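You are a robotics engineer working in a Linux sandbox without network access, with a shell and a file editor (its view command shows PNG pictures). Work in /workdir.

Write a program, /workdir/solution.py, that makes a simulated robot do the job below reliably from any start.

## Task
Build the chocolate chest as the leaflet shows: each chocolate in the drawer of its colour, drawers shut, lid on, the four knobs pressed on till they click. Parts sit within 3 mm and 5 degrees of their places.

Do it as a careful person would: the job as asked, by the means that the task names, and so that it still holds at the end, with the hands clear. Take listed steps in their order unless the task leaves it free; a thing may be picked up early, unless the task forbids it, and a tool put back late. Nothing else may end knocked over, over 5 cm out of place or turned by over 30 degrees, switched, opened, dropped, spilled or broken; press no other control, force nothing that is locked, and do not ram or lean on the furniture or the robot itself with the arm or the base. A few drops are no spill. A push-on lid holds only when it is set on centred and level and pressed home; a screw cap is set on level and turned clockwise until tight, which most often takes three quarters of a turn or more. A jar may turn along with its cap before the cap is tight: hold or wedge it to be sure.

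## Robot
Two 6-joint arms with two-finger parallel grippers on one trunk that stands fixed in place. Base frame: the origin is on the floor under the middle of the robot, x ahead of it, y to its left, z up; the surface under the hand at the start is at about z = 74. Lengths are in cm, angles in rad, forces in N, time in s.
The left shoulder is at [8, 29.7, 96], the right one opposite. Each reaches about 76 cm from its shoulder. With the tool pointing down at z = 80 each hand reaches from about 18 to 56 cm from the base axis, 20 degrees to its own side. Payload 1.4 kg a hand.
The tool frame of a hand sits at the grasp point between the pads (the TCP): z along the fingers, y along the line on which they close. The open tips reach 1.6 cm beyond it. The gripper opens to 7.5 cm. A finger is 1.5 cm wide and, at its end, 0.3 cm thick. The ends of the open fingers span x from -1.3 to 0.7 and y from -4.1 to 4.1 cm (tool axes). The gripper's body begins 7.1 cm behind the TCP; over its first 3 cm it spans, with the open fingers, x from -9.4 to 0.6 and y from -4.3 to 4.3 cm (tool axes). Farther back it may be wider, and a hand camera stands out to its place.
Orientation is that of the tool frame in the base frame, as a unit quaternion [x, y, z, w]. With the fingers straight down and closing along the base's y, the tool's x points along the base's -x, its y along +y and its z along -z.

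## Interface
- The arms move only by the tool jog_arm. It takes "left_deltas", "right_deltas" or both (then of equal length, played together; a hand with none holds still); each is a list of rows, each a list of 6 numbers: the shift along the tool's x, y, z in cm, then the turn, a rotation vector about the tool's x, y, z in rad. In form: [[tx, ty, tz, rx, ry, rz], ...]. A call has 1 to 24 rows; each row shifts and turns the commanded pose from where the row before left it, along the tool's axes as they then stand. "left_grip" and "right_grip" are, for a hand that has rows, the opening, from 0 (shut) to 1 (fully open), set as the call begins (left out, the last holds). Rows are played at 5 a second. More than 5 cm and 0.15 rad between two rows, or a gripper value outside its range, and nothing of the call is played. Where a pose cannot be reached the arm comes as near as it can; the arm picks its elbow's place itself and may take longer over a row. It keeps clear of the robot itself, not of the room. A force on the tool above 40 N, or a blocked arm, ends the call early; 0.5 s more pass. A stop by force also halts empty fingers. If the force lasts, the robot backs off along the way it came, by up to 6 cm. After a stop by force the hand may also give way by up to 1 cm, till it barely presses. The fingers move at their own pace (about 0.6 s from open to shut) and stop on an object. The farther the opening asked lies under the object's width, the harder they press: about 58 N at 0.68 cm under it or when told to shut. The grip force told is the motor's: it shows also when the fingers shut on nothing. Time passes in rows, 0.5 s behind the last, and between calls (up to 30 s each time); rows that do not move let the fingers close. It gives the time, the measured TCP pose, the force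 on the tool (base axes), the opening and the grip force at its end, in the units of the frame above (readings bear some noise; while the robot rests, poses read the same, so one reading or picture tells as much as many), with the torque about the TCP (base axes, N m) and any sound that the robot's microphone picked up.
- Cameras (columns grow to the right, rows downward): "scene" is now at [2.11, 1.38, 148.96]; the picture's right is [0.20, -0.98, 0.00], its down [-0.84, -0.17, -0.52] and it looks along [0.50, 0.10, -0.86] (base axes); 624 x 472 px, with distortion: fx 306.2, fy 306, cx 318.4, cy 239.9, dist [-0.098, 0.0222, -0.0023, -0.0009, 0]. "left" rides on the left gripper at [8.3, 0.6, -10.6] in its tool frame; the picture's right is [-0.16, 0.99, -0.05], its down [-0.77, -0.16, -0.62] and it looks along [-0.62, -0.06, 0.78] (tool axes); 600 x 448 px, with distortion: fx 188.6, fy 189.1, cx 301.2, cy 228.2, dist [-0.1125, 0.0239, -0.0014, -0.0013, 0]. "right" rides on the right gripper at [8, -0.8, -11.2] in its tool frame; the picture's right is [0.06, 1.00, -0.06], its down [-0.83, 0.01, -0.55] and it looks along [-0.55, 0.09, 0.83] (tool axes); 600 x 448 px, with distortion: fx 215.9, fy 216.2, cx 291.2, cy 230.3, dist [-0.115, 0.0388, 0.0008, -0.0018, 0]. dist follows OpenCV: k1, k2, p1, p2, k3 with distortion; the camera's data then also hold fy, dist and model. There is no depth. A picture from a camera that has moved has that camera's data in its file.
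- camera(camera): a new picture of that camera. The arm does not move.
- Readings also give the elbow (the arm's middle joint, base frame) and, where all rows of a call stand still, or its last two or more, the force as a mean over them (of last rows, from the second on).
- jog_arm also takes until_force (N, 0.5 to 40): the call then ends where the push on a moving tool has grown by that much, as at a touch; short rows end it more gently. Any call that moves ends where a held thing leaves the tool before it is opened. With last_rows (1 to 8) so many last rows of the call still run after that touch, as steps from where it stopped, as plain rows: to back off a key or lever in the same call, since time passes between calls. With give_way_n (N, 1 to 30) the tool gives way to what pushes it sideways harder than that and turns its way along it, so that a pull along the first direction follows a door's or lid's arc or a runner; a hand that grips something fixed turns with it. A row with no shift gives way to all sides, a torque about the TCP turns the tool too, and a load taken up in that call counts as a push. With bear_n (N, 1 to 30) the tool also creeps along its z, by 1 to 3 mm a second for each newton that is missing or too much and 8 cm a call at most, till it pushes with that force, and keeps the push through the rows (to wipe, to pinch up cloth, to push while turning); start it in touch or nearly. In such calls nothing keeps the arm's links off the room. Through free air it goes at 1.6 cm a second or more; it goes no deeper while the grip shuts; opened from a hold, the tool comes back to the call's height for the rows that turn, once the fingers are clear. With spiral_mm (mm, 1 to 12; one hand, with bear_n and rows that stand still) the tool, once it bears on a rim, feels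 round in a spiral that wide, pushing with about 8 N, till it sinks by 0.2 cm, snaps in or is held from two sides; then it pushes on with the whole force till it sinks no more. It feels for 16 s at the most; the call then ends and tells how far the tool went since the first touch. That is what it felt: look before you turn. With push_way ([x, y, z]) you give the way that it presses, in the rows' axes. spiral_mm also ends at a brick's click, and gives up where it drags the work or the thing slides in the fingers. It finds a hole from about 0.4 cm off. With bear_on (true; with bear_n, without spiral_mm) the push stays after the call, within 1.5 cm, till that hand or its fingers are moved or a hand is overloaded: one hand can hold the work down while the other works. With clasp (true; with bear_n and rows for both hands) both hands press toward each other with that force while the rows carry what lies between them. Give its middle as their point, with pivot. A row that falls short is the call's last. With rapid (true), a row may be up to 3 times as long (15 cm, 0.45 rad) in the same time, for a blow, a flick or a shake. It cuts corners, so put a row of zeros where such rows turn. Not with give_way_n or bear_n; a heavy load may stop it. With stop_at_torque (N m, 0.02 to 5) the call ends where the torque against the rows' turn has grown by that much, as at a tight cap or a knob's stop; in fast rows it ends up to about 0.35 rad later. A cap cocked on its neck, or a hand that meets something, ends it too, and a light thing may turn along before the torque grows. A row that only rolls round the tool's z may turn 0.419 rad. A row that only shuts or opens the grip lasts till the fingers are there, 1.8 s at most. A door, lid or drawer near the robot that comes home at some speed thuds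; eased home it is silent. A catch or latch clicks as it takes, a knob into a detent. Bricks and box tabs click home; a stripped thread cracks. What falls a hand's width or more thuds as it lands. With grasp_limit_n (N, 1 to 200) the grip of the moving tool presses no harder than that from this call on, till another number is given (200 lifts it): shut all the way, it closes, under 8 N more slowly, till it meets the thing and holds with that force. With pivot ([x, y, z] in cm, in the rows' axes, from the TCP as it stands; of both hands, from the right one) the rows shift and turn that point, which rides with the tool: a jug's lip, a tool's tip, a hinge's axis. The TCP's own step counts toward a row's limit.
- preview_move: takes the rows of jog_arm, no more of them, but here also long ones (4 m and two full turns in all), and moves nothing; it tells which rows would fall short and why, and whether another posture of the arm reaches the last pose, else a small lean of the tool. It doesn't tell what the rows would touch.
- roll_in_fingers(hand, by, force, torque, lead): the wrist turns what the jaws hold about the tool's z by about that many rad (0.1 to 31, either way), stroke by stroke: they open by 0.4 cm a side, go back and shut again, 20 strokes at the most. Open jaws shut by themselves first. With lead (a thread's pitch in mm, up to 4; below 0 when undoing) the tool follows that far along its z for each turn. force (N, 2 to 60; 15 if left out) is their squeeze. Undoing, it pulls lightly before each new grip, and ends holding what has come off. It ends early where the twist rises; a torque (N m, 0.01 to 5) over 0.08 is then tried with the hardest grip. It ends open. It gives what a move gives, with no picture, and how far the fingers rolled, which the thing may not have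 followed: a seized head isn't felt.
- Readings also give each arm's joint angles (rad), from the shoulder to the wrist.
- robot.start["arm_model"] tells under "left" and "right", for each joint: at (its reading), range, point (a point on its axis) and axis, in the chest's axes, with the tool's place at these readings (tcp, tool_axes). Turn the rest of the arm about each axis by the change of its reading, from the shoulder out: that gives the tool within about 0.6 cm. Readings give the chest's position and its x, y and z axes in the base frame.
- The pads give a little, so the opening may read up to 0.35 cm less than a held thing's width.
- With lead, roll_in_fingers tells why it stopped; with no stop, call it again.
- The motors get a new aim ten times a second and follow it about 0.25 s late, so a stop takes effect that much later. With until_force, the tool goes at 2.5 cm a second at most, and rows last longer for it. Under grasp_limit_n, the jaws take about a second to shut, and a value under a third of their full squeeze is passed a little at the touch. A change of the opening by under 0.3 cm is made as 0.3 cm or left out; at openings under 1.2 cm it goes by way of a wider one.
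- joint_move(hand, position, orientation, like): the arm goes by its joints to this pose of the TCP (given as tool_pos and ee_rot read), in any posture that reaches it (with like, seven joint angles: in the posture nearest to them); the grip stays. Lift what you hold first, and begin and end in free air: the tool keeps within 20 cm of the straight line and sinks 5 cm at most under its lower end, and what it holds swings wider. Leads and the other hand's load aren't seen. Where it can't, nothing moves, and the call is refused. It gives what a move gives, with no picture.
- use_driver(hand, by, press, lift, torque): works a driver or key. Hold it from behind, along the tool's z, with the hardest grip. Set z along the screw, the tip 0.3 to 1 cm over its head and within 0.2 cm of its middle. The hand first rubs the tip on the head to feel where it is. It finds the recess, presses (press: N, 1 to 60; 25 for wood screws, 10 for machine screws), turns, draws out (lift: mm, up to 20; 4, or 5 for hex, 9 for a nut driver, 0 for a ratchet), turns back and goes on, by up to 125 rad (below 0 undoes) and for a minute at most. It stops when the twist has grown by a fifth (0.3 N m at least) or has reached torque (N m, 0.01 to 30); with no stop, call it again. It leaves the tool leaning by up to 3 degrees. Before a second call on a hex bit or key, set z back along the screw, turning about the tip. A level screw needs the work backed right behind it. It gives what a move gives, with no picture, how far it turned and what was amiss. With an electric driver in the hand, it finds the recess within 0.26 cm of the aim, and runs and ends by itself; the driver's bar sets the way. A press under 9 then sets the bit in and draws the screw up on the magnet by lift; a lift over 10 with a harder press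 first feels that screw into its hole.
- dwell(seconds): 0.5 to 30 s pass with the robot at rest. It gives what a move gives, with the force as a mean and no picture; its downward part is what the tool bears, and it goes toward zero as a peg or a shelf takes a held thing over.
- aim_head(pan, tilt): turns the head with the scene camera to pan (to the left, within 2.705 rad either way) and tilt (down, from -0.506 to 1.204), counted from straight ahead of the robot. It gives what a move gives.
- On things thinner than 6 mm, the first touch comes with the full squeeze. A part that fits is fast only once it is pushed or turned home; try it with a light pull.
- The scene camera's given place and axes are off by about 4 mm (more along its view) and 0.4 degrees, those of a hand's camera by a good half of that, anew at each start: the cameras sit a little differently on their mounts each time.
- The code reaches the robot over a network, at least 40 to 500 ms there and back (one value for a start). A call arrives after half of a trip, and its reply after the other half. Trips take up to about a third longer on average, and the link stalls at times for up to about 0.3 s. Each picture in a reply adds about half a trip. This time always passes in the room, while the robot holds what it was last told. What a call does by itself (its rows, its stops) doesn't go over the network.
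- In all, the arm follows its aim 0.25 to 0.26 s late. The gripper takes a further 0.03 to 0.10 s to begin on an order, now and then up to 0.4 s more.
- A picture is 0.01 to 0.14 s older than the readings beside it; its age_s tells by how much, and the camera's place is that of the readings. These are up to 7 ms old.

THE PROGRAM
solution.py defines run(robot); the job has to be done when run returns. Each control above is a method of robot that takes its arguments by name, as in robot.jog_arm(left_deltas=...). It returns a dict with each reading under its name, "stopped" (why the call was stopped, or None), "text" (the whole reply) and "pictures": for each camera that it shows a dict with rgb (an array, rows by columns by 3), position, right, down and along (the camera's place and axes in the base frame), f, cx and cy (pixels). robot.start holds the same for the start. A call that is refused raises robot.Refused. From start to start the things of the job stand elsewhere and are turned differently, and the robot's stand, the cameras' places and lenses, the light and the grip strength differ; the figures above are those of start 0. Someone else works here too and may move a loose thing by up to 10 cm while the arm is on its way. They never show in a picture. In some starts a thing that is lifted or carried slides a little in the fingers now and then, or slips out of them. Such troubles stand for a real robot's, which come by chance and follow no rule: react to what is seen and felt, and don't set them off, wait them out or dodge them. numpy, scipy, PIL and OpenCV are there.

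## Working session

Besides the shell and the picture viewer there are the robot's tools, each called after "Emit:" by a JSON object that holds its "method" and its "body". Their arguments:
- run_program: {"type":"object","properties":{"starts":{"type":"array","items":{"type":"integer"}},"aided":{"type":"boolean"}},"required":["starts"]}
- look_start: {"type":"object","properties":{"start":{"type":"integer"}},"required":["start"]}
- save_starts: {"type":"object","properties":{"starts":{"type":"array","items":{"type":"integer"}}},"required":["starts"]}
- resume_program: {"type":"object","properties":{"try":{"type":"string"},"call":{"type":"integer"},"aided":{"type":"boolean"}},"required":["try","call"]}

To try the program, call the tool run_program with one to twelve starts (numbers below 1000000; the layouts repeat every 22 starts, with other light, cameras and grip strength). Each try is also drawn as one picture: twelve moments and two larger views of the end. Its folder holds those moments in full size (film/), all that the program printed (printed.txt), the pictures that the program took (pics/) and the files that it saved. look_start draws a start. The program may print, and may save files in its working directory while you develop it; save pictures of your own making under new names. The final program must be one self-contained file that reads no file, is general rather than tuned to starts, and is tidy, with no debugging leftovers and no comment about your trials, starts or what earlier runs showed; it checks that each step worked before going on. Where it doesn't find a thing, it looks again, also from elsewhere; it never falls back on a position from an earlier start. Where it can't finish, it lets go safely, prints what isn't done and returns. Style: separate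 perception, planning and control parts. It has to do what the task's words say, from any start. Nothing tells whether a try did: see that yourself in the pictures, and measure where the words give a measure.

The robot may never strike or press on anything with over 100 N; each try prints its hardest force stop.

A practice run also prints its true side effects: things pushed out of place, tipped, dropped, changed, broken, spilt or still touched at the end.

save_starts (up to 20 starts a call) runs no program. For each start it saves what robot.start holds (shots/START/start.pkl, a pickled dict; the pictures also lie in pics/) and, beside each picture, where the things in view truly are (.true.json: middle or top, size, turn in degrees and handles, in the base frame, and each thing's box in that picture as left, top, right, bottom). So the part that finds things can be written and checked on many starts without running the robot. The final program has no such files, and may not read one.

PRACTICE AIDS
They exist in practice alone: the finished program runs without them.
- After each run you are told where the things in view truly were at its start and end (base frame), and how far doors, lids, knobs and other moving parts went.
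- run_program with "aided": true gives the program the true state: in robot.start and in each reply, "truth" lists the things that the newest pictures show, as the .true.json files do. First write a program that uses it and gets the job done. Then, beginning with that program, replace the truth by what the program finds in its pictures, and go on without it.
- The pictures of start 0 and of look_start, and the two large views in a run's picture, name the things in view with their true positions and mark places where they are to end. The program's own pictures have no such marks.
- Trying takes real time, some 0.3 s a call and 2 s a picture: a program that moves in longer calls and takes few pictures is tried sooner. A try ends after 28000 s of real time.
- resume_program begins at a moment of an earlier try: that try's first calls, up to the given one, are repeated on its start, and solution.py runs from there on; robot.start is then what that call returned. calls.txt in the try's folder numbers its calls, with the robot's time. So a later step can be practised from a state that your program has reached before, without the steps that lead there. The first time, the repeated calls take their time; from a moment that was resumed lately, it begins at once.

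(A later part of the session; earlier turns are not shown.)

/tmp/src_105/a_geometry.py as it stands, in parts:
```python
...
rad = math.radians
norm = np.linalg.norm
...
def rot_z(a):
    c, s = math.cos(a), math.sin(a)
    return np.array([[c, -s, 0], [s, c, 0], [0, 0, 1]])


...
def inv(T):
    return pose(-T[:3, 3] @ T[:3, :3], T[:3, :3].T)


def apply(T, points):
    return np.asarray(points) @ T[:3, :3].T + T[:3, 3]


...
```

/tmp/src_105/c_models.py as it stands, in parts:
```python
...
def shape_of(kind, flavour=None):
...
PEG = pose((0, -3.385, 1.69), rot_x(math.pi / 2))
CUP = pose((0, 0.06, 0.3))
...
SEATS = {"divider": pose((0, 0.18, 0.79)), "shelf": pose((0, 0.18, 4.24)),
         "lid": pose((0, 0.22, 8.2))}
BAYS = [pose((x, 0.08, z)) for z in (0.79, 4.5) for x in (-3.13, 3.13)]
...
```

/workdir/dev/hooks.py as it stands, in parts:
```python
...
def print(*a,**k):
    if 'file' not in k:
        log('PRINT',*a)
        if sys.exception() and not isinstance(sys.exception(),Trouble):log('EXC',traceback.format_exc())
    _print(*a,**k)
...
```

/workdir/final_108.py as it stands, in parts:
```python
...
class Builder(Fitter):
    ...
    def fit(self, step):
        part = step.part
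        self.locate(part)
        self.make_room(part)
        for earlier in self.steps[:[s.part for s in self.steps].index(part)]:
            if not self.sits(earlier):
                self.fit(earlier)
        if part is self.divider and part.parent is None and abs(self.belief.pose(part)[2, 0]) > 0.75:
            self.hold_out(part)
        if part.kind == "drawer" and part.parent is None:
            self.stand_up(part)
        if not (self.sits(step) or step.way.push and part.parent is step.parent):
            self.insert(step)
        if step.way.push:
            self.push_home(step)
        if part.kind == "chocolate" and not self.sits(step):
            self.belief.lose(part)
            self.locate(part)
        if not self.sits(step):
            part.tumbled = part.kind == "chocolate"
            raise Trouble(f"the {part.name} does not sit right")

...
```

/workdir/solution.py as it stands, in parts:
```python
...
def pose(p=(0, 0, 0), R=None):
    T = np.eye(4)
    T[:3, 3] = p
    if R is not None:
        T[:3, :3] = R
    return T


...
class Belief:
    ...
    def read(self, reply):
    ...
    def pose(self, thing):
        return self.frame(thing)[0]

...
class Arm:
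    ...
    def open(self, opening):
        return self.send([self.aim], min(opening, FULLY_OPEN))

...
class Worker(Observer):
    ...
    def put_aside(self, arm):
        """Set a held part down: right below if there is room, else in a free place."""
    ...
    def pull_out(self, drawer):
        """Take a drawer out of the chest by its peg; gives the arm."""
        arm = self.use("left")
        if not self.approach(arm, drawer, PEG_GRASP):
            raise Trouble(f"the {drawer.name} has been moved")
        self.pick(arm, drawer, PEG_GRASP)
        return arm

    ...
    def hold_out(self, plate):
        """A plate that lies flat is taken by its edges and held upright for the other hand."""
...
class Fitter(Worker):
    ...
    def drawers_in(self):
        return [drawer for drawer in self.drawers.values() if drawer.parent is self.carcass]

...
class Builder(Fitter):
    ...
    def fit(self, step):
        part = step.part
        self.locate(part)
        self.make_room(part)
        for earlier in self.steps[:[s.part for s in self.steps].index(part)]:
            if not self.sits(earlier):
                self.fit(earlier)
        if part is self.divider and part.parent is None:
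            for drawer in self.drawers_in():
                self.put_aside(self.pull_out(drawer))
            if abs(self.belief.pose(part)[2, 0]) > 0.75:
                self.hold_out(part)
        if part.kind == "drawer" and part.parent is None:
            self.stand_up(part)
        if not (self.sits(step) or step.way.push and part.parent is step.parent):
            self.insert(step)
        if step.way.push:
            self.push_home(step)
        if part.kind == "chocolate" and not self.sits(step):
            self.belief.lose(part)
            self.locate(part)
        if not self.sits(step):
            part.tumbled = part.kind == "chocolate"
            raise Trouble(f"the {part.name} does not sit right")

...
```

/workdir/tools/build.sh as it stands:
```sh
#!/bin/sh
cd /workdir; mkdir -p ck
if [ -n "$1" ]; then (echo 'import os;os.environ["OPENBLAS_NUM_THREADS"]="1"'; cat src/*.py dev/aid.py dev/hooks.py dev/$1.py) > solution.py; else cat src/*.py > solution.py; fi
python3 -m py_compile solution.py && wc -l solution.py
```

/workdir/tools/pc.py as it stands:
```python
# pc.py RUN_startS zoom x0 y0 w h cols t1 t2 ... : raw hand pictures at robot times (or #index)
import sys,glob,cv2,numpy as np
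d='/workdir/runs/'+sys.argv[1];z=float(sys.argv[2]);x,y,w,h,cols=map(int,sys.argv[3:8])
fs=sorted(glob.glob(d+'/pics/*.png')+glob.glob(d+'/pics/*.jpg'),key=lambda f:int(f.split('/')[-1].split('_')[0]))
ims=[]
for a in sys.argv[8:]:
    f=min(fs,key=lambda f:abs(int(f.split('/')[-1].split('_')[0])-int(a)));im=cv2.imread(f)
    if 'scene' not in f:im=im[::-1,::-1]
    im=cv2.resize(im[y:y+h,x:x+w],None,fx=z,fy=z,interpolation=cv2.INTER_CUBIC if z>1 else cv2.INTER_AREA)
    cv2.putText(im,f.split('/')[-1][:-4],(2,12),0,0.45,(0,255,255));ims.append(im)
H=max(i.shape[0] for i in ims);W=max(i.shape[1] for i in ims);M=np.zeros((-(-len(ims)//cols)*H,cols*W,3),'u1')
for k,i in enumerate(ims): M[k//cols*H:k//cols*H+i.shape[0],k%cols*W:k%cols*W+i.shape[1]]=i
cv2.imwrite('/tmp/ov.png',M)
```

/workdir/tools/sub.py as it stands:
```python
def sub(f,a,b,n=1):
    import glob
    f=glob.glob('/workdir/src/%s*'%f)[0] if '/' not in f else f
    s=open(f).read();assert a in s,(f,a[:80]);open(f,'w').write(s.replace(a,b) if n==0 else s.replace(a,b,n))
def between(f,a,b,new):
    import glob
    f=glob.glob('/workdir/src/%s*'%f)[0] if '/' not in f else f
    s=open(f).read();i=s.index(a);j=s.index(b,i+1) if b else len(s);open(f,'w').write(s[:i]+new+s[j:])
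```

```bash
cd /workdir && python3 - <<'E'
exec(open('tools/sub.py').read())
sub('m_','''        if part is self.divider and part.parent is None:
            for drawer in self.drawers_in():
                self.put_aside(self.pull_out(drawer))
            if abs(self.belief.pose(part)[2, 0]) > 0.75:
                self.hold_out(part)
''','''        if part is self.divider and part.parent is None and abs(self.belief.pose(part)[2, 0]) > 0.75:
            self.hold_out(part)
''')
E
tools/build.sh; md5sum solution.py; diff final_108.py solution.py; awk 'length>105' solution.py | wc -l; grep -n -i -E 'truth|pickle|open\(.*["'"'"']|debug|trial|start [0-9]|TODO' solution.py; grep -n '#' solution.py | grep -v '=====' | cut -c1-130
```

```text
3324 solution.py
0a4a0fc8d3327aa830a676eec864c9e4  solution.py
2968a2969,2971
>     def drawers_in(self):
>         return [drawer for drawer in self.drawers.values() if drawer.parent is self.carcass]
> 
3066c3069
<         for part in [*self.drawers.values()] + [self.divider] * (self.shelf.parent is not self.carcass):
---
>         for part in self.drawers_in() + [self.divider] * (self.shelf.parent is not self.carcass):
3109c3112,3115
<         """Push a part that lies in the chest to the back, with both fingertips."""
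---
>         """Push a part that lies in the chest to the back, with both fingertips.
> 
>         Beside a drawer the divider cannot be measured; the shelf, which rests on it, will tell.
>         """
3127c3133,3136
<             self.check_seat(arm, part)
---
>             if part is self.divider and self.drawers_in():
>                 self.watch(arm, self.carcass)
>             else:
>                 self.check_seat(arm, part)
0
1045:            trials = self.change + rng.normal(size=(300, 7)) * np.sqrt(abs(values)) @ vectors.T
1046:            pixels = (o.pixels[pick] + np.einsum("nik,mk->mni", self.motion[pick], trials))
1055:            score = score / pixels.shape[1] - 0.002 * np.sum(trials @ prior * trials, axis=1)
1056:            best = trials[np.argsort(-score)[:24]]
23:# Geometry and arm kinematics
223:# Models: every thing is a set of coloured convex solids
320:# The parts at scale 1. Each has its origin in the middle of its foot and its front toward -y.
397:# The ways in which a part can lie on the table other than upright.
407:# The robot. A finger is given by cuts across it: z, its span in x, and its thickness at both edges.
454:# Perception 1: pictures, colours and edges
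540:# Hue and its half-width in degrees, then where the saturation fades in and out.
712:# Perception 2: one Kalman filter over the parts' poses and the robot's own errors
815:    # The robot
894:    # The parts
935:# Perception 3: fitting the models to a picture
1246:# Perception 4: finding parts anywhere on the table, and reading the leaflet
1574:# Where each bay's colour is printed, in cm to the right and up: the drawer in its panel, in that
1575:# panel's list of parts, and its chocolate in the next panel's list.
1604:# Planning 1: room for the arms
1704:# Planning 2: grasps, and ways to get a part from one grasp to another
2075:# Planning 3: the way of each part into its seat
2212:# Control: soft joints with friction, steered by their readings and by sight
2509:# Skills 1: looking and searching
2672:# Skills 2: picking up, setting down and changing the grasp
2958:# Skills 3: fitting parts into the chest
3157:# The job
```

Emit:
{"method": "run_program", "body": {"starts": [523,524,525,526,527,528,529,530,531,532]}}

```text
start 523: the program ran to its end; ended at 1539 s after 892 calls; force stops 0; side effects: none; picture: runs/110_start523/film.png
truly, at the start (base frame, cm): chest carcass middle [41.7, 21.4, 77.2], turned -100.0 degrees; gold divider middle [53.8, 59.6, 75.2], turned 5.0 degrees; white shelf insert middle [28.5, 60.0, 74.8], turned 145.0 degrees; gold bow lid middle [46.2, -4.3, 74.5], turned -53.0 degrees; green paper drawer middle [54.5, 40.3, 74.5], turned -107.0 degrees; green foil chocolate middle [42.4, 7.9, 74.1], turned 39.0 degrees; blue paper drawer middle [44.3, 41.9, 74.5], turned -122.0 degrees; blue foil chocolate middle [57.9, 12.0, 74.1], turned 99.0 degrees; purple paper drawer middle [52.0, 50.3, 74.5],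 turned -66.0 degrees; purple foil chocolate middle [53.0, 13.5, 74.1], turned -36.0 degrees; red paper drawer middle [42.2, 50.5, 74.5], turned -60.0 degrees; red foil chocolate middle [61.8, 15.8, 74.1], turned 51.0 degrees; gold drawer knob middle [58.7, 6.7, 73.9], turned 140.0 degrees; gold drawer knob middle [61.8, 26.5, 73.9], turned -156.0 degrees; gold drawer knob middle [60.7, 22.1, 73.9], turned 38.0 degrees; gold drawer knob middle [56.2, 33.2, 73.9], turned 172.0 degrees
truly, at the end (base frame, cm): chest carcass middle [42.9, -2.9, 77.2], turned -130.0 degrees; gold divider middle [43.0, -3.1, 75.4], turned -130.0 degrees; white shelf insert middle [43.0, -3.0, 78.7], turned 49.0 degrees; gold bow lid middle [43.0, -2.9, 82.0], turned -130.0 degrees; green paper drawer middle [44.7, -0.6, 75.3], turned -130.0 degrees; green foil chocolate middle [45.0, -0.8, 75.1], turned -23.0 degrees; blue paper drawer middle [40.9, -5.1, 75.3], turned -130.0 degrees; blue foil chocolate middle [40.9, -5.3, 75.1], turned -82.0 degrees; purple paper drawer middle [44.7, -0.6, 78.8], turned -131.0 degrees; red paper drawer middle [40.9, -5.0, 78.8], turned -130.0 degrees; gold drawer knob middle [38.0, -2.6, 75.3], turned 50.0 degrees; gold drawer knob middle [41.9, 1.9, 75.3], turned 50.0 degrees; gold drawer knob middle [38.1, -2.6, 78.8], turned 50.0 degrees; gold drawer knob middle [41.8, 1.9, 78.8], turned -131.0 degrees
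The chest is built.

start 524: the program ran to its end; ended at 1592 s after 950 calls; force stops 0; side effects: none; picture: runs/110_start524/film.png
truly, at the start (base frame, cm): chest carcass middle [56.4, 19.1, 79.3], turned -111.0 degrees; gold divider middle [49.4, 55.2, 77.0], turned 3.0 degrees; white shelf insert middle [31.8, 56.9, 76.6], turned 154.0 degrees; gold bow lid middle [52.2, -0.7, 76.2], turned -102.0 degrees; blue paper drawer middle [30.3, 43.1, 76.3], turned -82.0 degrees; blue foil chocolate middle [19.8, -0.6, 75.8], turned -30.0 degrees; green paper drawer middle [54.6, 44.2, 76.3], turned -118.0 degrees; green foil chocolate middle [41.8, 22.7, 75.8], turned -90.0 degrees; purple paper drawer middle [30.3, 31.1, 76.3], turned 60.0 degrees; purple foil chocolate middle [31.6, 9.5, 75.8], turned -27.0 degrees; red paper drawer middle [54.8, 32.8, 76.3], turned 102.0 degrees; red foil chocolate middle [39.2, 2.1, 75.8], turned 26.0 degrees; gold drawer knob middle [40.7, 12.1, 75.5], turned 164.0 degrees; gold drawer knob middle [25.4, 8.3, 75.5], turned 146.0 degrees; gold drawer knob middle [43.5, -17.7, 75.5], turned 149.0 degrees; gold drawer knob middle [60.7, 1.7, 75.5], turned 66.0 degrees
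truly, at the end (base frame, cm): chest carcass middle [40.4, -4.1, 79.3], turned -135.0 degrees; gold divider middle [40.6, -4.3, 77.3], turned -134.0 degrees; white shelf insert middle [40.6, -4.3, 81.1], turned 45.0 degrees; gold bow lid middle [40.6, -4.3, 84.9], turned 46.0 degrees; blue paper drawer middle [42.6, -1.7, 77.2], turned -134.0 degrees; blue foil chocolate middle [42.9, -1.9, 76.9], turned -164.0 degrees; green paper drawer middle [38.0, -6.3, 77.2], turned -135.0 degrees; green foil chocolate middle [38.1, -6.6, 76.9], turned -45.0 degrees; purple paper drawer middle [42.6, -1.6, 81.1], turned -135.0 degrees; red paper drawer middle [38.0, -6.3, 81.1], turned -135.0 degrees; gold drawer knob middle [39.5, 1.3, 77.2], turned 45.0 degrees; gold drawer knob middle [35.0, -3.3, 77.2], turned 45.0 degrees; gold drawer knob middle [35.0, -3.4, 81.1], turned 45.0 degrees; gold drawer knob middle [39.6, 1.4, 81.1], turned 45.0 degrees
Setback: the purple drawer has slipped out.
The chest is built.

start 525: the program ran to its end; ended at 1730 s after 1142 calls; force stops 0; side effects: none; picture: runs/110_start525/film.png
truly, at the start (base frame, cm): chest carcass middle [50.0, 13.1, 79.3], turned -41.0 degrees; gold divider middle [55.4, 47.4, 77.1], turned 8.0 degrees; white shelf insert middle [36.2, 50.1, 76.6], turned 56.0 degrees; gold bow lid middle [49.6, -31.3, 76.3], turned -148.0 degrees; red paper drawer middle [48.9, 40.1, 76.4], turned 94.0 degrees; red foil chocolate middle [46.2, -5.2, 75.9], turned -160.0 degrees; green paper drawer middle [49.0, 31.4, 76.4], turned -58.0 degrees; green foil chocolate middle [52.8, 0.1, 75.9], turned -1.0 degrees; blue paper drawer middle [60.4, 35.7, 76.4], turned 114.0 degrees; blue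 foil chocolate middle [55.7, -6.5, 75.9], turned -86.0 degrees; purple paper drawer middle [68.5, 15.4, 76.4], turned -99.0 degrees; purple foil chocolate middle [66.8, -5.6, 75.9], turned 14.0 degrees; gold drawer knob middle [35.1, 8.4, 75.7], turned 148.0 degrees; gold drawer knob middle [38.9, 15.0, 75.7], turned -27.0 degrees; gold drawer knob middle [36.9, -4.1, 75.7], turned -82.0 degrees; gold drawer knob middle [69.1, 7.8, 75.7], turned 14.0 degrees
truly, at the end (base frame, cm): chest carcass middle [40.3, -4.1, 79.3], turned -135.0 degrees; gold divider middle [40.5, -4.3, 77.3], turned -135.0 degrees; white shelf insert middle [40.5, -4.3, 81.0], turned 45.0 degrees; gold bow lid middle [40.5, -4.2, 84.6], turned -135.0 degrees; red paper drawer middle [42.4, -1.8, 77.2], turned -135.0 degrees; red foil chocolate middle [42.5, -1.9, 77.0], turned 119.0 degrees; green paper drawer middle [37.9, -6.3, 77.2], turned -135.0 degrees; green foil chocolate middle [38.1, -6.6, 77.0], turned 81.0 degrees; blue paper drawer middle [42.5, -1.7, 81.0], turned -135.0 degrees; purple paper drawer middle [38.0, -6.2, 81.0], turned -136.0 degrees; gold drawer knob middle [39.5, 1.1, 77.2], turned 45.0 degrees; gold drawer knob middle [35.0, -3.4, 77.2], turned -135.0 degrees; gold drawer knob middle [39.6, 1.1, 81.0], turned -135.0 degrees; gold drawer knob middle [35.2, -3.2, 81.0], turned -136.0 degrees
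Setback: the purple drawer has slipped out.
The chest is built.

start 526: the program ran to its end; ended at 1410 s after 938 calls; force stops 0; side effects: none; picture: runs/110_start526/film.png
truly, at the start (base frame, cm): chest carcass middle [32.6, 10.3, 77.8], turned -94.0 degrees; white shelf insert middle [28.1, -23.5, 75.4], turned 13.0 degrees; gold bow lid middle [37.3, 56.4, 75.1], turned 166.0 degrees; green paper drawer middle [45.5, 44.0, 75.2], turned 95.0 degrees; green foil chocolate middle [40.7, 3.1, 74.7], turned 118.0 degrees; red paper drawer middle [42.3, 31.3, 75.2], turned -98.0 degrees; red foil chocolate middle [57.9, 6.0, 74.7], turned 8.0 degrees; blue paper drawer middle [66.5, 34.9, 75.2], turned 98.0 degrees; blue foil chocolate middle [63.2, 15.8, 74.7], turned -144.0 degrees; purple paper drawer middle [48.0, 20.0, 75.2], turned -122.0 degrees; purple foil chocolate middle [37.5, -6.4, 74.7], turned 113.0 degrees; gold drawer knob middle [53.1, 3.5, 74.5], turned 85.0 degrees; gold drawer knob middle [62.0, 6.9, 74.5], turned -134.0 degrees; gold drawer knob middle [51.9, -20.8, 74.5], turned -48.0 degrees; gold drawer knob middle [44.8, -9.9, 74.5], turned 168.0 degrees; large pink cake slice middle [41.8, -56.7, 76.7], turned -53.0 degrees
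truly, at the end (base frame, cm): chest carcass middle [42.7, 3.2, 77.8], turned -125.0 degrees; gold divider middle [42.9, 3.1, 76.0], turned -126.0 degrees; white shelf insert middle [42.9, 3.0, 79.4], turned 54.0 degrees; gold bow lid middle [42.8, 3.2, 82.7], turned 55.0 degrees; green paper drawer middle [44.2, 5.6, 75.9], turned -125.0 degrees; green foil chocolate middle [44.4, 5.4, 75.7], turned 4.0 degrees; red paper drawer middle [40.9, 1.0, 75.9], turned -125.0 degrees; red foil chocolate middle [41.1, 0.7, 75.7], turned -28.0 degrees; blue paper drawer middle [44.2, 5.6, 79.4], turned -125.0 degrees; purple paper drawer middle [40.8, 0.9, 79.4], turned -125.0 degrees; gold drawer knob middle [41.1, 7.8, 79.4], turned 55.0 degrees; gold drawer knob middle [37.9, 3.1, 75.9], turned 54.0 degrees; gold drawer knob middle [41.1, 7.7, 75.9], turned -126.0 degrees; gold drawer knob middle [37.8, 3.0, 79.4], turned -125.0 degrees
The chest is built.

start 527: the program ran to its end; ended at 1379 s after 847 calls; force stops 0; side effects: none; picture: runs/110_start527/film.png
truly, at the start (base frame, cm): chest carcass middle [48.7, 11.6, 78.2], turned -117.0 degrees; gold divider middle [56.2, 46.8, 76.2], turned -4.0 degrees; white shelf insert middle [39.6, -20.1, 75.8], turned 7.0 degrees; gold bow lid middle [33.3, 41.7, 75.5], turned -116.0 degrees; green paper drawer middle [46.1, 27.3, 75.5], turned -108.0 degrees; green foil chocolate middle [40.6, 11.3, 75.1], turned 118.0 degrees; blue paper drawer middle [43.8, 34.8, 75.5], turned -79.0 degrees; blue foil chocolate middle [54.4, -15.7, 75.1], turned 165.0 degrees; purple paper drawer middle [62.6, 17.3, 75.5], turned -56.0 degrees; purple foil chocolate middle [37.5, 14.8, 75.1],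 turned 1.0 degrees; red paper drawer middle [35.6, 28.5, 75.5], turned -121.0 degrees; red foil chocolate middle [48.0, -12.1, 75.1], turned 115.0 degrees; gold drawer knob middle [61.4, 10.4, 74.9], turned -105.0 degrees; gold drawer knob middle [60.1, -4.8, 74.9], turned 3.0 degrees; gold drawer knob middle [63.5, 5.3, 74.9], turned -6.0 degrees; gold drawer knob middle [51.5, -6.5, 74.9], turned 81.0 degrees
truly, at the end (base frame, cm): chest carcass middle [41.0, -5.1, 78.2], turned -134.0 degrees; gold divider middle [41.2, -5.2, 76.4], turned -134.0 degrees; white shelf insert middle [41.2, -5.3, 79.8], turned 46.0 degrees; gold bow lid middle [41.3, -5.2, 83.1], turned -134.0 degrees; green paper drawer middle [43.0, -2.9, 76.3], turned -134.0 degrees; green foil chocolate middle [43.2, -3.0, 76.1], turned 18.0 degrees; blue paper drawer middle [38.9, -7.0, 76.3], turned -134.0 degrees; blue foil chocolate middle [39.1, -7.2, 76.1], turned -174.0 degrees; purple paper drawer middle [42.8, -3.0, 79.8], turned -134.0 degrees; red paper drawer middle [38.8, -7.1, 79.8], turned -134.0 degrees; gold drawer knob middle [40.1, -0.4, 79.8], turned 46.0 degrees; gold drawer knob middle [36.1, -4.5, 79.8], turned 46.0 degrees; gold drawer knob middle [36.2, -4.4, 76.3], turned 46.0 degrees; gold drawer knob middle [40.3, -0.2, 76.3], turned 47.0 degrees
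The chest is built.

start 528: the program ran to its end; ended at 1867 s after 1013 calls; force stops 0; side effects: none; picture: runs/110_start528/film.png
truly, at the start (base frame, cm): chest carcass middle [50.6, 8.3, 78.6], turned 124.0 degrees; gold divider middle [64.2, 48.1, 76.4], turned -6.0 degrees; white shelf insert middle [51.2, 55.6, 75.9], turned -113.0 degrees; gold bow lid middle [52.1, -21.5, 75.6], turned 166.0 degrees; red paper drawer middle [64.4, 26.1, 75.7], turned -115.0 degrees; red foil chocolate middle [63.4, -7.0, 75.2], turned -81.0 degrees; purple paper drawer middle [51.9, 42.6, 75.7], turned 68.0 degrees; purple foil chocolate middle [58.6, 21.2, 75.2], turned -68.0 degrees; green paper drawer middle [49.4, 22.2, 75.7], turned -105.0 degrees; green foil chocolate middle [31.7, 33.2, 75.2], turned 94.0 degrees; blue paper drawer middle [66.4, 36.7, 75.7], turned 83.0 degrees; blue foil chocolate middle [63.3, 7.7, 75.2], turned 151.0 degrees; gold drawer knob middle [38.7, 13.2, 75.0], turned 74.0 degrees; gold drawer knob middle [69.9, 19.5, 75.0], turned -83.0 degrees; gold drawer knob middle [51.7, 28.5, 75.0], turned -90.0 degrees; gold drawer knob middle [31.8, -1.9, 75.0], turned -34.0 degrees
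truly, at the end (base frame, cm): chest carcass middle [41.1, -5.4, 78.6], turned -135.0 degrees; gold divider middle [41.2, -5.5, 76.6], turned -135.0 degrees; white shelf insert middle [41.2, -5.6, 80.2], turned -135.0 degrees; gold bow lid middle [41.2, -5.4, 83.8], turned -135.0 degrees; red paper drawer middle [43.1, -3.0, 76.5], turned -135.0 degrees; red foil chocolate middle [43.4, -3.1, 76.3], turned 174.0 degrees; purple paper drawer middle [38.7, -7.5, 76.5], turned -135.0 degrees; purple foil chocolate middle [39.0, -7.7, 76.3], turned -112.0 degrees; green paper drawer middle [43.1, -3.1, 80.3], turned -135.0 degrees; blue paper drawer middle [38.7, -7.5, 80.3], turned -135.0 degrees; gold drawer knob middle [35.8, -4.6, 76.5], turned 45.0 degrees; gold drawer knob middle [40.2, -0.2, 80.3], turned -135.0 degrees; gold drawer knob middle [35.8, -4.7, 80.3], turned 45.0 degrees; gold drawer knob middle [40.3, -0.1, 76.5], turned -135.0 degrees
The chest is built.

start 529: the program ran to its end; ended at 4288 s after 1437 calls; force stops 0; side effects: red sweet broken; picture: runs/110_start529/film.png
truly, at the start (base frame, cm): chest carcass middle [51.9, 7.7, 78.0], turned -99.0 degrees; gold divider middle [56.3, 41.4, 75.8], turned 0.0 degrees; white shelf insert middle [46.3, 45.7, 75.3], turned -102.0 degrees; gold bow lid middle [41.7, -34.3, 75.0], turned -91.0 degrees; red paper drawer middle [56.3, 30.4, 75.1], turned -107.0 degrees; green paper drawer middle [40.0, 16.8, 75.1], turned 77.0 degrees; green foil chocolate middle [52.2, -10.9, 74.5], turned -101.0 degrees; blue paper drawer middle [63.1, 20.0, 75.1], turned 89.0 degrees; blue foil chocolate middle [65.4, -0.5, 74.5], turned -19.0 degrees; purple paper drawer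 middle [45.6, 28.5, 75.1], turned -121.0 degrees; purple foil chocolate middle [30.1, -11.8, 74.5], turned 102.0 degrees; gold drawer knob middle [36.7, -6.8, 74.3], turned 35.0 degrees; gold drawer knob middle [50.5, -4.8, 74.3], turned -171.0 degrees; gold drawer knob middle [60.7, -1.8, 74.3], turned 68.0 degrees; gold drawer knob middle [43.6, -6.6, 74.3], turned 152.0 degrees
truly, at the end (base frame, cm): chest carcass middle [47.5, 0.4, 78.0], turned -130.0 degrees; white shelf insert middle [47.6, 0.3, 79.8], turned -130.0 degrees; gold bow lid middle [46.1, 7.1, 80.9], turned -112.0 degrees; green paper drawer middle [45.2, -2.0, 75.9], turned -130.0 degrees; blue paper drawer middle [49.4, 2.9, 79.9], turned -130.0 degrees; purple paper drawer middle [45.2, -2.0, 79.9], turned -128.0 degrees; purple foil chocolate middle [45.5, -2.0, 79.6], turned 51.0 degrees; gold drawer knob middle [41.9, 0.7, 75.9], turned -129.0 degrees; gold drawer knob middle [41.9, 0.6, 79.8], turned -128.0 degrees; gold drawer knob middle [30.6, 20.1, 74.3], turned 78.0 degrees
Setback: the divider has slipped out.
Setback: the chest is not where it was.
Setback: the carcass is not to be seen.
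Setback: the carcass is not to be seen.
Setback: the carcass is not to be seen.
Setback: the carcass is not to be seen.
Setback: the carcass is not to be seen.
Setback: the carcass is not to be seen.
Setback: the carcass is not to be seen.
Setback: the carcass is not to be seen.
Setback: the carcass is not to be seen.
Stopped: too many setbacks in one step. Not done: knob.

start 530: the program ran to its end; ended at 1444 s after 1017 calls; force stops 0; side effects: none; picture: runs/110_start530/film.png
truly, at the start (base frame, cm): chest carcass middle [49.2, 29.1, 77.5], turned -82.0 degrees; gold divider middle [45.5, 62.0, 75.5], turned 13.0 degrees; white shelf insert middle [20.0, 56.0, 75.1], turned 124.0 degrees; gold bow lid middle [40.7, 4.4, 74.8], turned -176.0 degrees; blue paper drawer middle [60.0, 43.4, 74.8], turned -105.0 degrees; blue foil chocolate middle [61.0, 27.8, 74.3], turned -60.0 degrees; green paper drawer middle [40.9, 38.6, 74.8], turned 116.0 degrees; green foil chocolate middle [53.7, -16.6, 74.3], turned 156.0 degrees; purple paper drawer middle [54.7, 51.8, 74.8], turned -101.0 degrees; purple foil chocolate middle [55.0, -1.6, 74.3], turned 27.0 degrees; red paper drawer middle [34.4, 46.2, 74.8], turned 58.0 degrees; red foil chocolate middle [57.3, 13.8, 74.3], turned 149.0 degrees; gold drawer knob middle [40.0, 31.7, 74.1], turned -40.0 degrees; gold drawer knob middle [62.0, -0.7, 74.1], turned 135.0 degrees; gold drawer knob middle [54.3, -11.4, 74.1], turned 109.0 degrees; large white cake slice middle [61.2, -49.4, 76.0], turned -77.0 degrees
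truly, at the end (base frame, cm): chest carcass middle [42.0, -2.2, 77.5], turned -133.0 degrees; gold divider middle [42.2, -2.4, 75.7], turned -133.0 degrees; white shelf insert middle [42.2, -2.4, 79.1], turned 47.0 degrees; gold bow lid middle [42.1, -2.4, 82.5], turned -133.0 degrees; blue paper drawer middle [43.9, 0.0, 75.6], turned -133.0 degrees; blue foil chocolate middle [44.1, -0.1, 75.4], turned 177.0 degrees; green paper drawer middle [39.9, -4.2, 75.6], turned -133.0 degrees; green foil chocolate middle [40.2, -4.5, 75.4], turned -175.0 degrees; purple paper drawer middle [43.9, 0.0, 79.2], turned -133.0 degrees; red paper drawer middle [39.9, -4.2, 79.2], turned -133.0 degrees; gold drawer knob middle [41.1, 2.6, 75.6], turned 47.0 degrees; gold drawer knob middle [37.1, -1.6, 79.2], turned 47.0 degrees; gold drawer knob middle [41.2, 2.7, 79.2], turned 47.0 degrees; gold drawer knob middle [37.1, -1.6, 75.6], turned 47.0 degrees
Setback: the knob has slipped out.
The chest is built.

start 531: the program ran to its end; ended at 1247 s after 889 calls; force stops 0; side effects: none; picture: runs/110_start531/film.png
truly, at the start (base frame, cm): chest carcass middle [50.8, 16.4, 79.0], turned 40.0 degrees; gold divider middle [49.7, 61.0, 77.0], turned 8.0 degrees; white shelf insert middle [29.3, 27.0, 76.6], turned -50.0 degrees; gold bow lid middle [53.6, -7.1, 76.3], turned -115.0 degrees; red paper drawer middle [49.4, 52.4, 76.4], turned -38.0 degrees; red foil chocolate middle [59.1, 5.9, 75.9], turned -25.0 degrees; purple paper drawer middle [40.0, 31.7, 76.4], turned -89.0 degrees; purple foil chocolate middle [61.5, 25.9, 75.9], turned 95.0 degrees; green paper drawer middle [39.1, 44.9, 76.4], turned -108.0 degrees; green foil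 chocolate middle [46.0, 26.9, 75.9], turned 113.0 degrees; blue paper drawer middle [61.4, 34.2, 76.4], turned -98.0 degrees; blue foil chocolate middle [32.9, -3.8, 75.9], turned -66.0 degrees; gold drawer knob middle [43.3, 3.3, 75.7], turned -47.0 degrees; gold drawer knob middle [39.8, 16.1, 75.7], turned 122.0 degrees; gold drawer knob middle [61.9, 39.9, 75.7], turned -26.0 degrees; gold drawer knob middle [50.0, 34.3, 75.7], turned -1.0 degrees
truly, at the end (base frame, cm): chest carcass middle [41.6, -2.6, 79.0], turned -132.0 degrees; gold divider middle [41.8, -2.7, 77.2], turned -132.0 degrees; white shelf insert middle [41.8, -2.7, 80.6], turned -132.0 degrees; gold bow lid middle [41.8, -2.8, 83.9], turned -132.0 degrees; red paper drawer middle [43.4, -0.3, 77.1], turned -132.0 degrees; red foil chocolate middle [43.6, -0.4, 76.9], turned -131.0 degrees; purple paper drawer middle [39.6, -4.6, 77.1], turned -132.0 degrees; purple foil chocolate middle [39.8, -4.8, 76.9], turned 88.0 degrees; green paper drawer middle [43.5, -0.2, 80.6], turned -132.0 degrees; blue paper drawer middle [39.6, -4.6, 80.6], turned -132.0 degrees; gold drawer knob middle [36.8, -2.1, 77.1], turned 48.0 degrees; gold drawer knob middle [40.6, 2.2, 77.1], turned 48.0 degrees; gold drawer knob middle [40.7, 2.3, 80.6], turned 48.0 degrees; gold drawer knob middle [36.8, -2.1, 80.6], turned 48.0 degrees
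The chest is built.

start 532: the program ran to its end; ended at 2168 s after 1216 calls; force stops 0; side effects: none; picture: runs/110_start532/film.png
truly, at the start (base frame, cm): chest carcass middle [52.6, 11.1, 79.3], turned -16.0 degrees; gold divider middle [64.8, 43.4, 77.1], turned -14.0 degrees; white shelf insert middle [32.1, 10.7, 76.6], turned -120.0 degrees; gold bow lid middle [52.7, 46.5, 76.3], turned 7.0 degrees; red paper drawer middle [52.1, 34.4, 76.3], turned -104.0 degrees; red foil chocolate middle [61.2, -14.9, 75.8], turned -151.0 degrees; purple paper drawer middle [65.9, 19.2, 76.3], turned -78.0 degrees; purple foil chocolate middle [56.0, -6.8, 75.8], turned -24.0 degrees; green paper drawer middle [66.7, 33.2, 76.3], turned -101.0 degrees; green foil chocolate middle [43.8, -13.5, 75.8], turned -85.0 degrees; blue paper drawer middle [51.3, 24.6, 76.3], turned -83.0 degrees; blue foil chocolate middle [50.5, -0.6, 75.8], turned -17.0 degrees; gold drawer knob middle [45.1, -24.2, 75.6], turned -68.0 degrees; gold drawer knob middle [33.7, -4.4, 75.6], turned -57.0 degrees; gold drawer knob middle [46.0, -3.6, 75.6], turned 4.0 degrees; gold drawer knob middle [42.6, 33.2, 75.6], turned 140.0 degrees
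truly, at the end (base frame, cm): chest carcass middle [44.7, 4.4, 79.3], turned -125.0 degrees; gold divider middle [44.8, 4.3, 77.3], turned -126.0 degrees; white shelf insert middle [44.9, 4.2, 81.1], turned -125.0 degrees; gold bow lid middle [44.9, 4.4, 84.9], turned -125.0 degrees; red paper drawer middle [46.5, 7.3, 77.2], turned -125.0 degrees; red foil chocolate middle [46.9, 7.0, 77.0], turned 114.0 degrees; purple paper drawer middle [42.6, 1.8, 77.2], turned -125.0 degrees; purple foil chocolate middle [42.8, 1.6, 77.0], turned 6.0 degrees; green paper drawer middle [46.4, 7.2, 81.2], turned -125.0 degrees; blue paper drawer middle [42.6, 1.8, 81.2], turned -125.0 degrees; gold drawer knob middle [43.0, 9.7, 77.2], turned 55.0 degrees; gold drawer knob middle [39.1, 4.2, 77.2], turned -125.0 degrees; gold drawer knob middle [43.0, 9.6, 81.2], turned 55.0 degrees; gold drawer knob middle [39.1, 4.2, 81.2], turned -125.0 degrees; large white cake slice middle [25.7, -60.7, 77.8], turned -91.0 degrees
Setback: the knob has slipped out.
Setback: the knob has slipped out.
The chest is built.
```

```bash
cd /workdir && md5sum solution.py runs/110_start529/solution.py && cp solution.py final_110.py && ls runs/110_start529 && ls runs/110_start529/pics | grep png | tr '\n' ' ' | sed 's/.png//g; s/_left/L/g; s/_right/R/g; s/_scene/S/g' | cut -c900-2400; sort -k2 -n /tmp/mem.log | tail -1; for s in 523 524 525 526 527 528 529 530 531 532; do stat -c "$s %y" runs/110_start$s/printed.txt; done; grep -n -i -E 'stop|heard|broke' runs/110_start529/calls.txt | head -20; sed -n '900,903p' runs/110_start529/calls.txt | cut -c1-200
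```

```text
0a4a0fc8d3327aa830a676eec864c9e4  solution.py
0a4a0fc8d3327aa830a676eec864c9e4  runs/110_start529/solution.py
calls.txt
film
film.png
pics
printed.txt
solution.py
5L 1418L 1421L 1424L 1427L 1433R 1436R 1439S 143L 1440S 1444L 1446L 1448L 1451L 1454L 1457L 1460L 1466R 1469R 1472S 1473S 1477L 1479L 1481L 1484L 1487L 148L 1490L 1493L 1498R 1502R 156L 160S 163L 165L 167L 175L 185S 188L 191S 194L 198L 202L 206L 210L 213L 216L 221L 224L 225L 229R 236L 241L 245L 247L 249L 251L 253L 256L 269L 272S 275L 279L 283L 286L 291L 298L 302L 307L 313L 314L 319L 323L 325L 327L 332L 338L 343L 346L 348L 350L 352L 355L 366L 370S 373L 377L 382L 387L 388L 391L 393L 395L 398L 400L 403L 416L 420S 424R 426R 434R 439R 440R 442R 447R 452R 454R 456R 458R 461R 466R 470S 474L 476L 478L 489L 495L 501L 504S 507L 510L 513L 516L 518L 535L 540L 541L 544L 546L 550L 552L 554L 557L 562L 567S 572L 576L 581L 586L 587L 591L 593L 595L 597L 599L 604L 610L 615L 620L 622L 624L 626L 628L 631L 635S 638L 642L 648L 653L 654L 659L 661L 663L 665L 667L 669L 672L 684L 688S 692L 694L 698L 703L 706L 711L 717L 721L 725L 731L 732L 737L 740L 742L 744L 746L 749L 762L 766S 770L 772L 781L 786L 787L 790L 794L 796L 798L 801L 805S 809L 811L 813L 821L 824L 831L 836L 838L 845L 851L 852L 854L 859L 862L 864L 866L 869L 875S 878R 880R 884R 889R 890R 893R 895R 897R 899R 901R 903R 905R 907R 909R 911R 916R 921R 926R 929R 931R 933R 936R 940S 946L 948L 952L 957L 958L 962R 964R 969L 974L 976L 981L 983L 984R 986R 990L 995L 
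21:42:54 3396 587 422812 /ni
523 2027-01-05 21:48:11.258110183 +0000
524 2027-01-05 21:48:40.986111437 +0000
525 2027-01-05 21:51:37.770118894 +0000
526 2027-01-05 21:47:21.410108081 +0000
527 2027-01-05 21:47:00.658107206 +0000
528 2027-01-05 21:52:29.602121080 +0000
529 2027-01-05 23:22:40.718349312 +0000
530 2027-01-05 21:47:57.242109592 +0000
531 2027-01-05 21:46:05.162104865 +0000
532 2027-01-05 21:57:19.894133324 +0000
900 1371.0 s jog_arm
901 1371.1 s camera
902 1372.4 s joint_move
903 1374.8 s jog_arm
```

View /workdir/runs/110_start529/film.png

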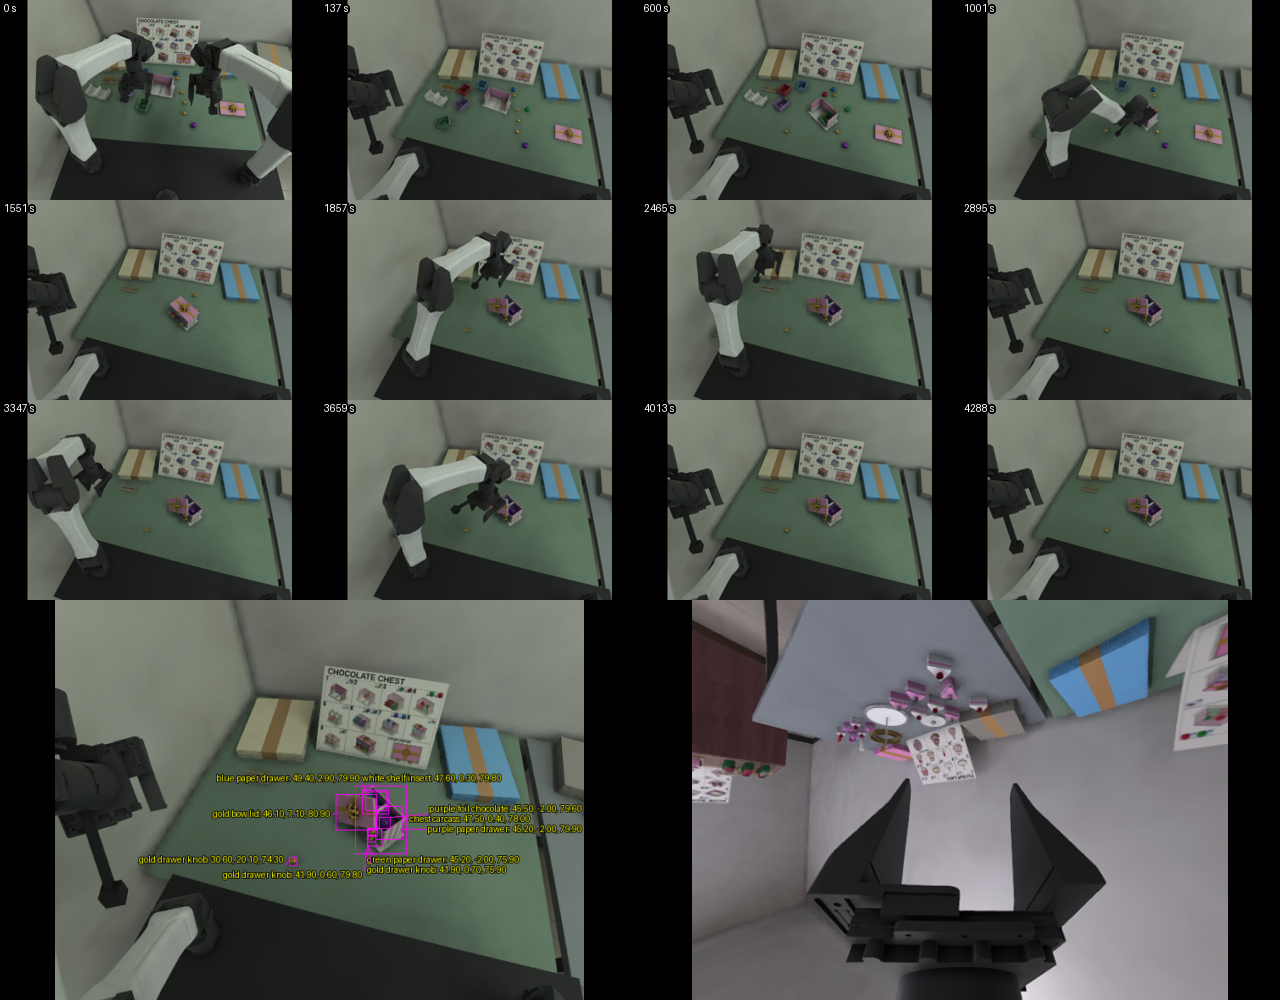

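```bash
cd /workdir && ls runs/110_start529/pics | grep png | sort -n | awk -F_ '$1>=1060 && $1<=1200' | tr '\n' ' '; python3 tools/pc.py 110_start529 0.55 70 60 460 350 5 $(ls runs/110_start529/pics | grep png | sort -n | awk -F_ '$1>=1095 && $1<=1195 {print $1}' | head -30)
```

```text
1066_left.png 1075_scene.png 1079_right.png 1081_right.png 1085_right.png 1090_right.png 1095_right.png 1101_left.png 1105_left.png 1109_left.png 1114_left.png 1115_left.png 1119_right.png 1121_right.png 1123_left.png 1126_left.png 1128_left.png 1130_left.png 1138_left.png 1146_scene.png 1150_left.png 1152_left.png 1159_left.png 1164_left.png 1165_left.png 1169_right.png 1171_right.png 1175_left.png 1177_left.png 1178_right.png 1180_right.png 1185_left.png 1187_left.png 1196_left.png 
```

View /tmp/ov.png

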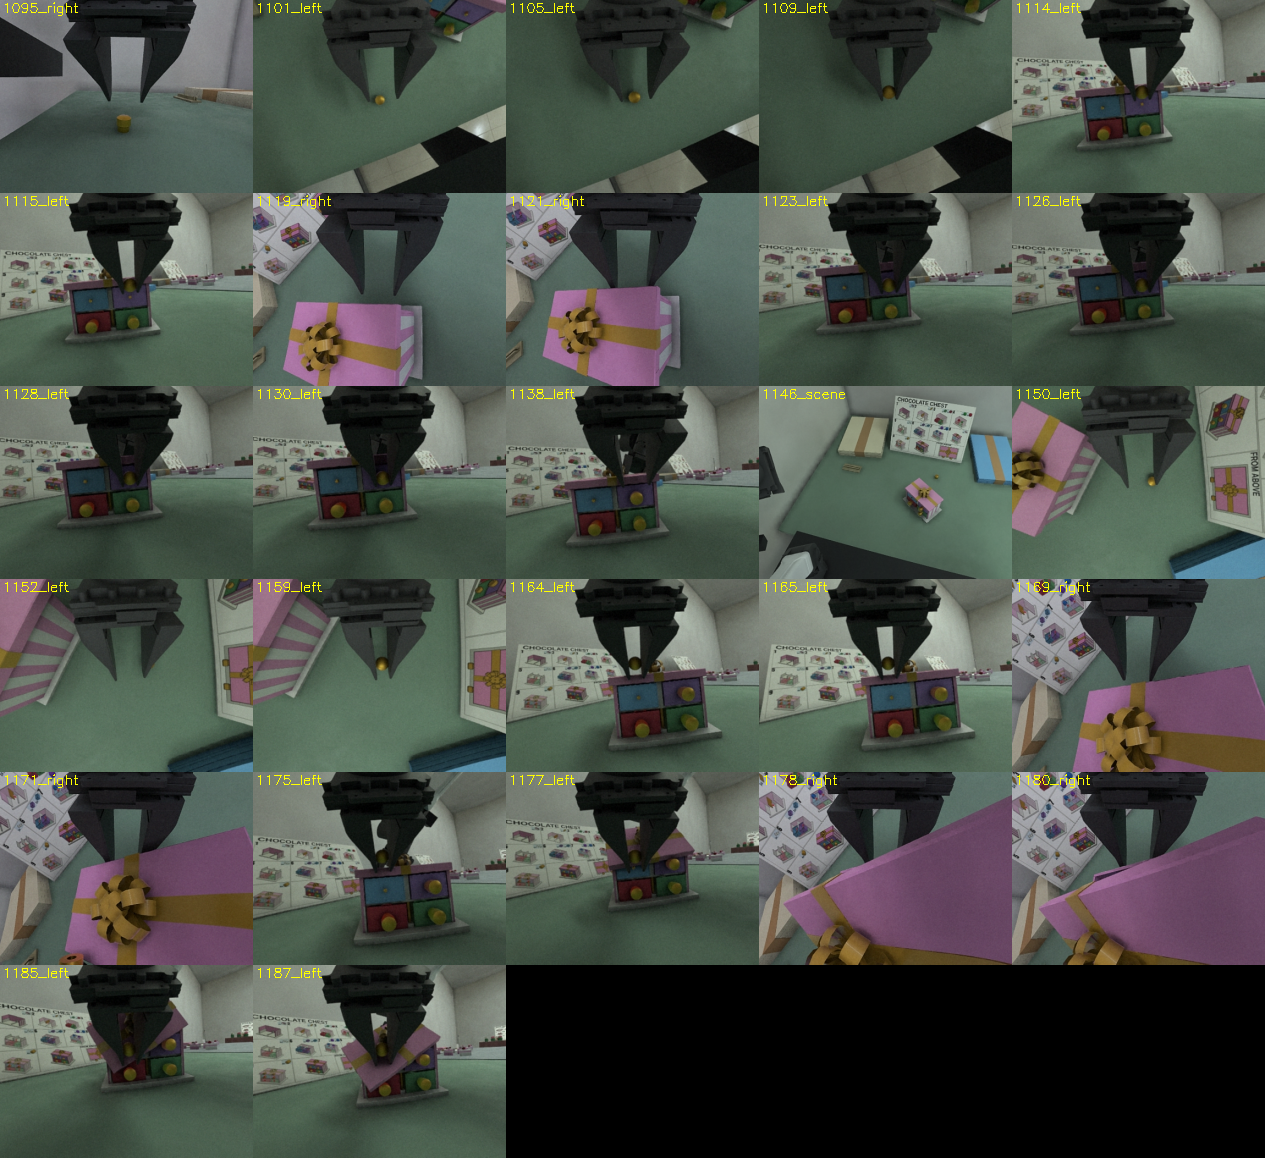

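```bash
cd /workdir && cat > tools/ends110.py <<'E'
import numpy as np,math
exec(open('/workdir/final_110.py').read())
# carcass xyz yaw | divider | shelf | lid | 4 drawers (LL, LR, UL, UR) | 2 lower chocolates | 4 knobs ; table-ish z from knob at start
E={
523:("42.9 -2.9 77.2 -130","43.0 -3.1 75.4","43.0 -3.0 78.7","43.0 -2.9 82.0","44.7 -0.6 75.3;40.9 -5.1 75.3;44.7 -0.6 78.8;40.9 -5.0 78.8","45.0 -0.8 75.1;40.9 -5.3 75.1","38.0 -2.6 75.3;41.9 1.9 75.3;38.1 -2.6 78.8;41.8 1.9 78.8"),
524:("40.4 -4.1 79.3 -135","40.6 -4.3 77.3","40.6 -4.3 81.1","40.6 -4.3 84.9","42.6 -1.7 77.2;38.0 -6.3 77.2;42.6 -1.6 81.1;38.0 -6.3 81.1","42.9 -1.9 76.9;38.1 -6.6 76.9","39.5 1.3 77.2;35.0 -3.3 77.2;35.0 -3.4 81.1;39.6 1.4 81.1"),
525:("40.3 -4.1 79.3 -135","40.5 -4.3 77.3","40.5 -4.3 81.0","40.5 -4.2 84.6","42.4 -1.8 77.2;37.9 -6.3 77.2;42.5 -1.7 81.0;38.0 -6.2 81.0","42.5 -1.9 77.0;38.1 -6.6 77.0","39.5 1.1 77.2;35.0 -3.4 77.2;39.6 1.1 81.0;35.2 -3.2 81.0"),
526:("42.7 3.2 77.8 -125","42.9 3.1 76.0","42.9 3.0 79.4","42.8 3.2 82.7","44.2 5.6 75.9;40.9 1.0 75.9;44.2 5.6 79.4;40.8 0.9 79.4","44.4 5.4 75.7;41.1 0.7 75.7","41.1 7.8 79.4;37.9 3.1 75.9;41.1 7.7 75.9;37.8 3.0 79.4"),
527:("41.0 -5.1 78.2 -134","41.2 -5.2 76.4","41.2 -5.3 79.8","41.3 -5.2 83.1","43.0 -2.9 76.3;38.9 -7.0 76.3;42.8 -3.0 79.8;38.8 -7.1 79.8","43.2 -3.0 76.1;39.1 -7.2 76.1","40.1 -0.4 79.8;36.1 -4.5 79.8;36.2 -4.4 76.3;40.3 -0.2 76.3"),
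528:("41.1 -5.4 78.6 -135","41.2 -5.5 76.6","41.2 -5.6 80.2","41.2 -5.4 83.8","43.1 -3.0 76.5;38.7 -7.5 76.5;43.1 -3.1 80.3;38.7 -7.5 80.3","43.4 -3.1 76.3;39.0 -7.7 76.3","35.8 -4.6 76.5;40.2 -0.2 80.3;35.8 -4.7 80.3;40.3 -0.1 76.5"),
530:("42.0 -2.2 77.5 -133","42.2 -2.4 75.7","42.2 -2.4 79.1","42.1 -2.4 82.5","43.9 0.0 75.6;39.9 -4.2 75.6;43.9 0.0 79.2;39.9 -4.2 79.2","44.1 -0.1 75.4;40.2 -4.5 75.4","41.1 2.6 75.6;37.1 -1.6 79.2;41.2 2.7 79.2;37.1 -1.6 75.6"),
531:("41.6 -2.6 79.0 -132","41.8 -2.7 77.2","41.8 -2.7 80.6","41.8 -2.8 83.9","43.4 -0.3 77.1;39.6 -4.6 77.1;43.5 -0.2 80.6;39.6 -4.6 80.6","43.6 -0.4 76.9;39.8 -4.8 76.9","36.8 -2.1 77.1;40.6 2.2 77.1;40.7 2.3 80.6;36.8 -2.1 80.6"),
532:("44.7 4.4 79.3 -125","44.8 4.3 77.3","44.9 4.2 81.1","44.9 4.4 84.9","46.5 7.3 77.2;42.6 1.8 77.2;46.4 7.2 81.2;42.6 1.8 81.2","46.9 7.0 77.0;42.8 1.6 77.0","43.0 9.7 77.2;39.1 4.2 77.2;43.0 9.6 81.2;39.1 4.2 81.2")}
P=lambda s:np.array([[float(x) for x in r.split()] for r in s.split(';')])
for n,(c,dv,sh,ld,dr,ch,kn) in E.items():
    c=P(c)[0];dr=P(dr);k=(P(ld)[0,2]-P(dv)[0,2])/(8.2+1.55-0.79-1.72)
    C=pose(c[:3]-Z*4.52*k,rot_z(rad(c[3])));L=lambda p:apply(inv(C),p)
    w=lambda T,kind,f=None:apply(T,shape_of(kind,f).middle)*k
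    e={a:norm(L(P(p)[0])-w(SEATS[a],a)) for a,p in (('divider',dv),('shelf',sh),('lid',ld))}
    e['drawers']=max(norm(L(p)-w(B,'drawer','red')) for p,B in zip(dr,BAYS))
    e['lower chocs']=max(norm(L(p)-w(B@CUP,'chocolate','red')) for p,B in zip(P(ch),BAYS))
    e['knobs']=max(min(norm(L(p)-w(B@PEG,'knob')) for p in P(kn)) for B in BAYS)
    print(n,'scale %.2f'%k,{a:round(10*float(v),1) for a,v in e.items()})
E
python3 tools/ends110.py
```

```text
523 scale 0.91 {'divider': 1.0, 'shelf': 0.4, 'lid': 1.4, 'drawers': 1.5, 'lower chocs': 3.0, 'knobs': 1.9}
524 scale 1.05 {'divider': 1.4, 'shelf': 1.4, 'lid': 1.2, 'drawers': 1.1, 'lower chocs': 1.1, 'knobs': 1.4}
525 scale 1.01 {'divider': 1.0, 'shelf': 1.2, 'lid': 0.8, 'drawers': 1.2, 'lower chocs': 1.8, 'knobs': 1.9}
526 scale 0.93 {'divider': 0.9, 'shelf': 1.6, 'lid': 1.5, 'drawers': 1.5, 'lower chocs': 1.2, 'knobs': 1.3}
527 scale 0.93 {'divider': 1.0, 'shelf': 1.5, 'lid': 1.7, 'drawers': 1.7, 'lower chocs': 1.4, 'knobs': 1.5}
528 scale 0.99 {'divider': 0.4, 'shelf': 0.8, 'lid': 1.6, 'drawers': 1.2, 'lower chocs': 2.0, 'knobs': 1.5}
530 scale 0.94 {'divider': 1.4, 'shelf': 1.4, 'lid': 1.2, 'drawers': 1.8, 'lower chocs': 1.4, 'knobs': 1.7}
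531 scale 0.93 {'divider': 1.0, 'shelf': 1.3, 'lid': 1.0, 'drawers': 1.9, 'lower chocs': 1.4, 'knobs': 1.6}
532 scale 1.05 {'divider': 1.2, 'shelf': 1.4, 'lid': 1.7, 'drawers': 2.1, 'lower chocs': 2.2, 'knobs': 1.8}
```

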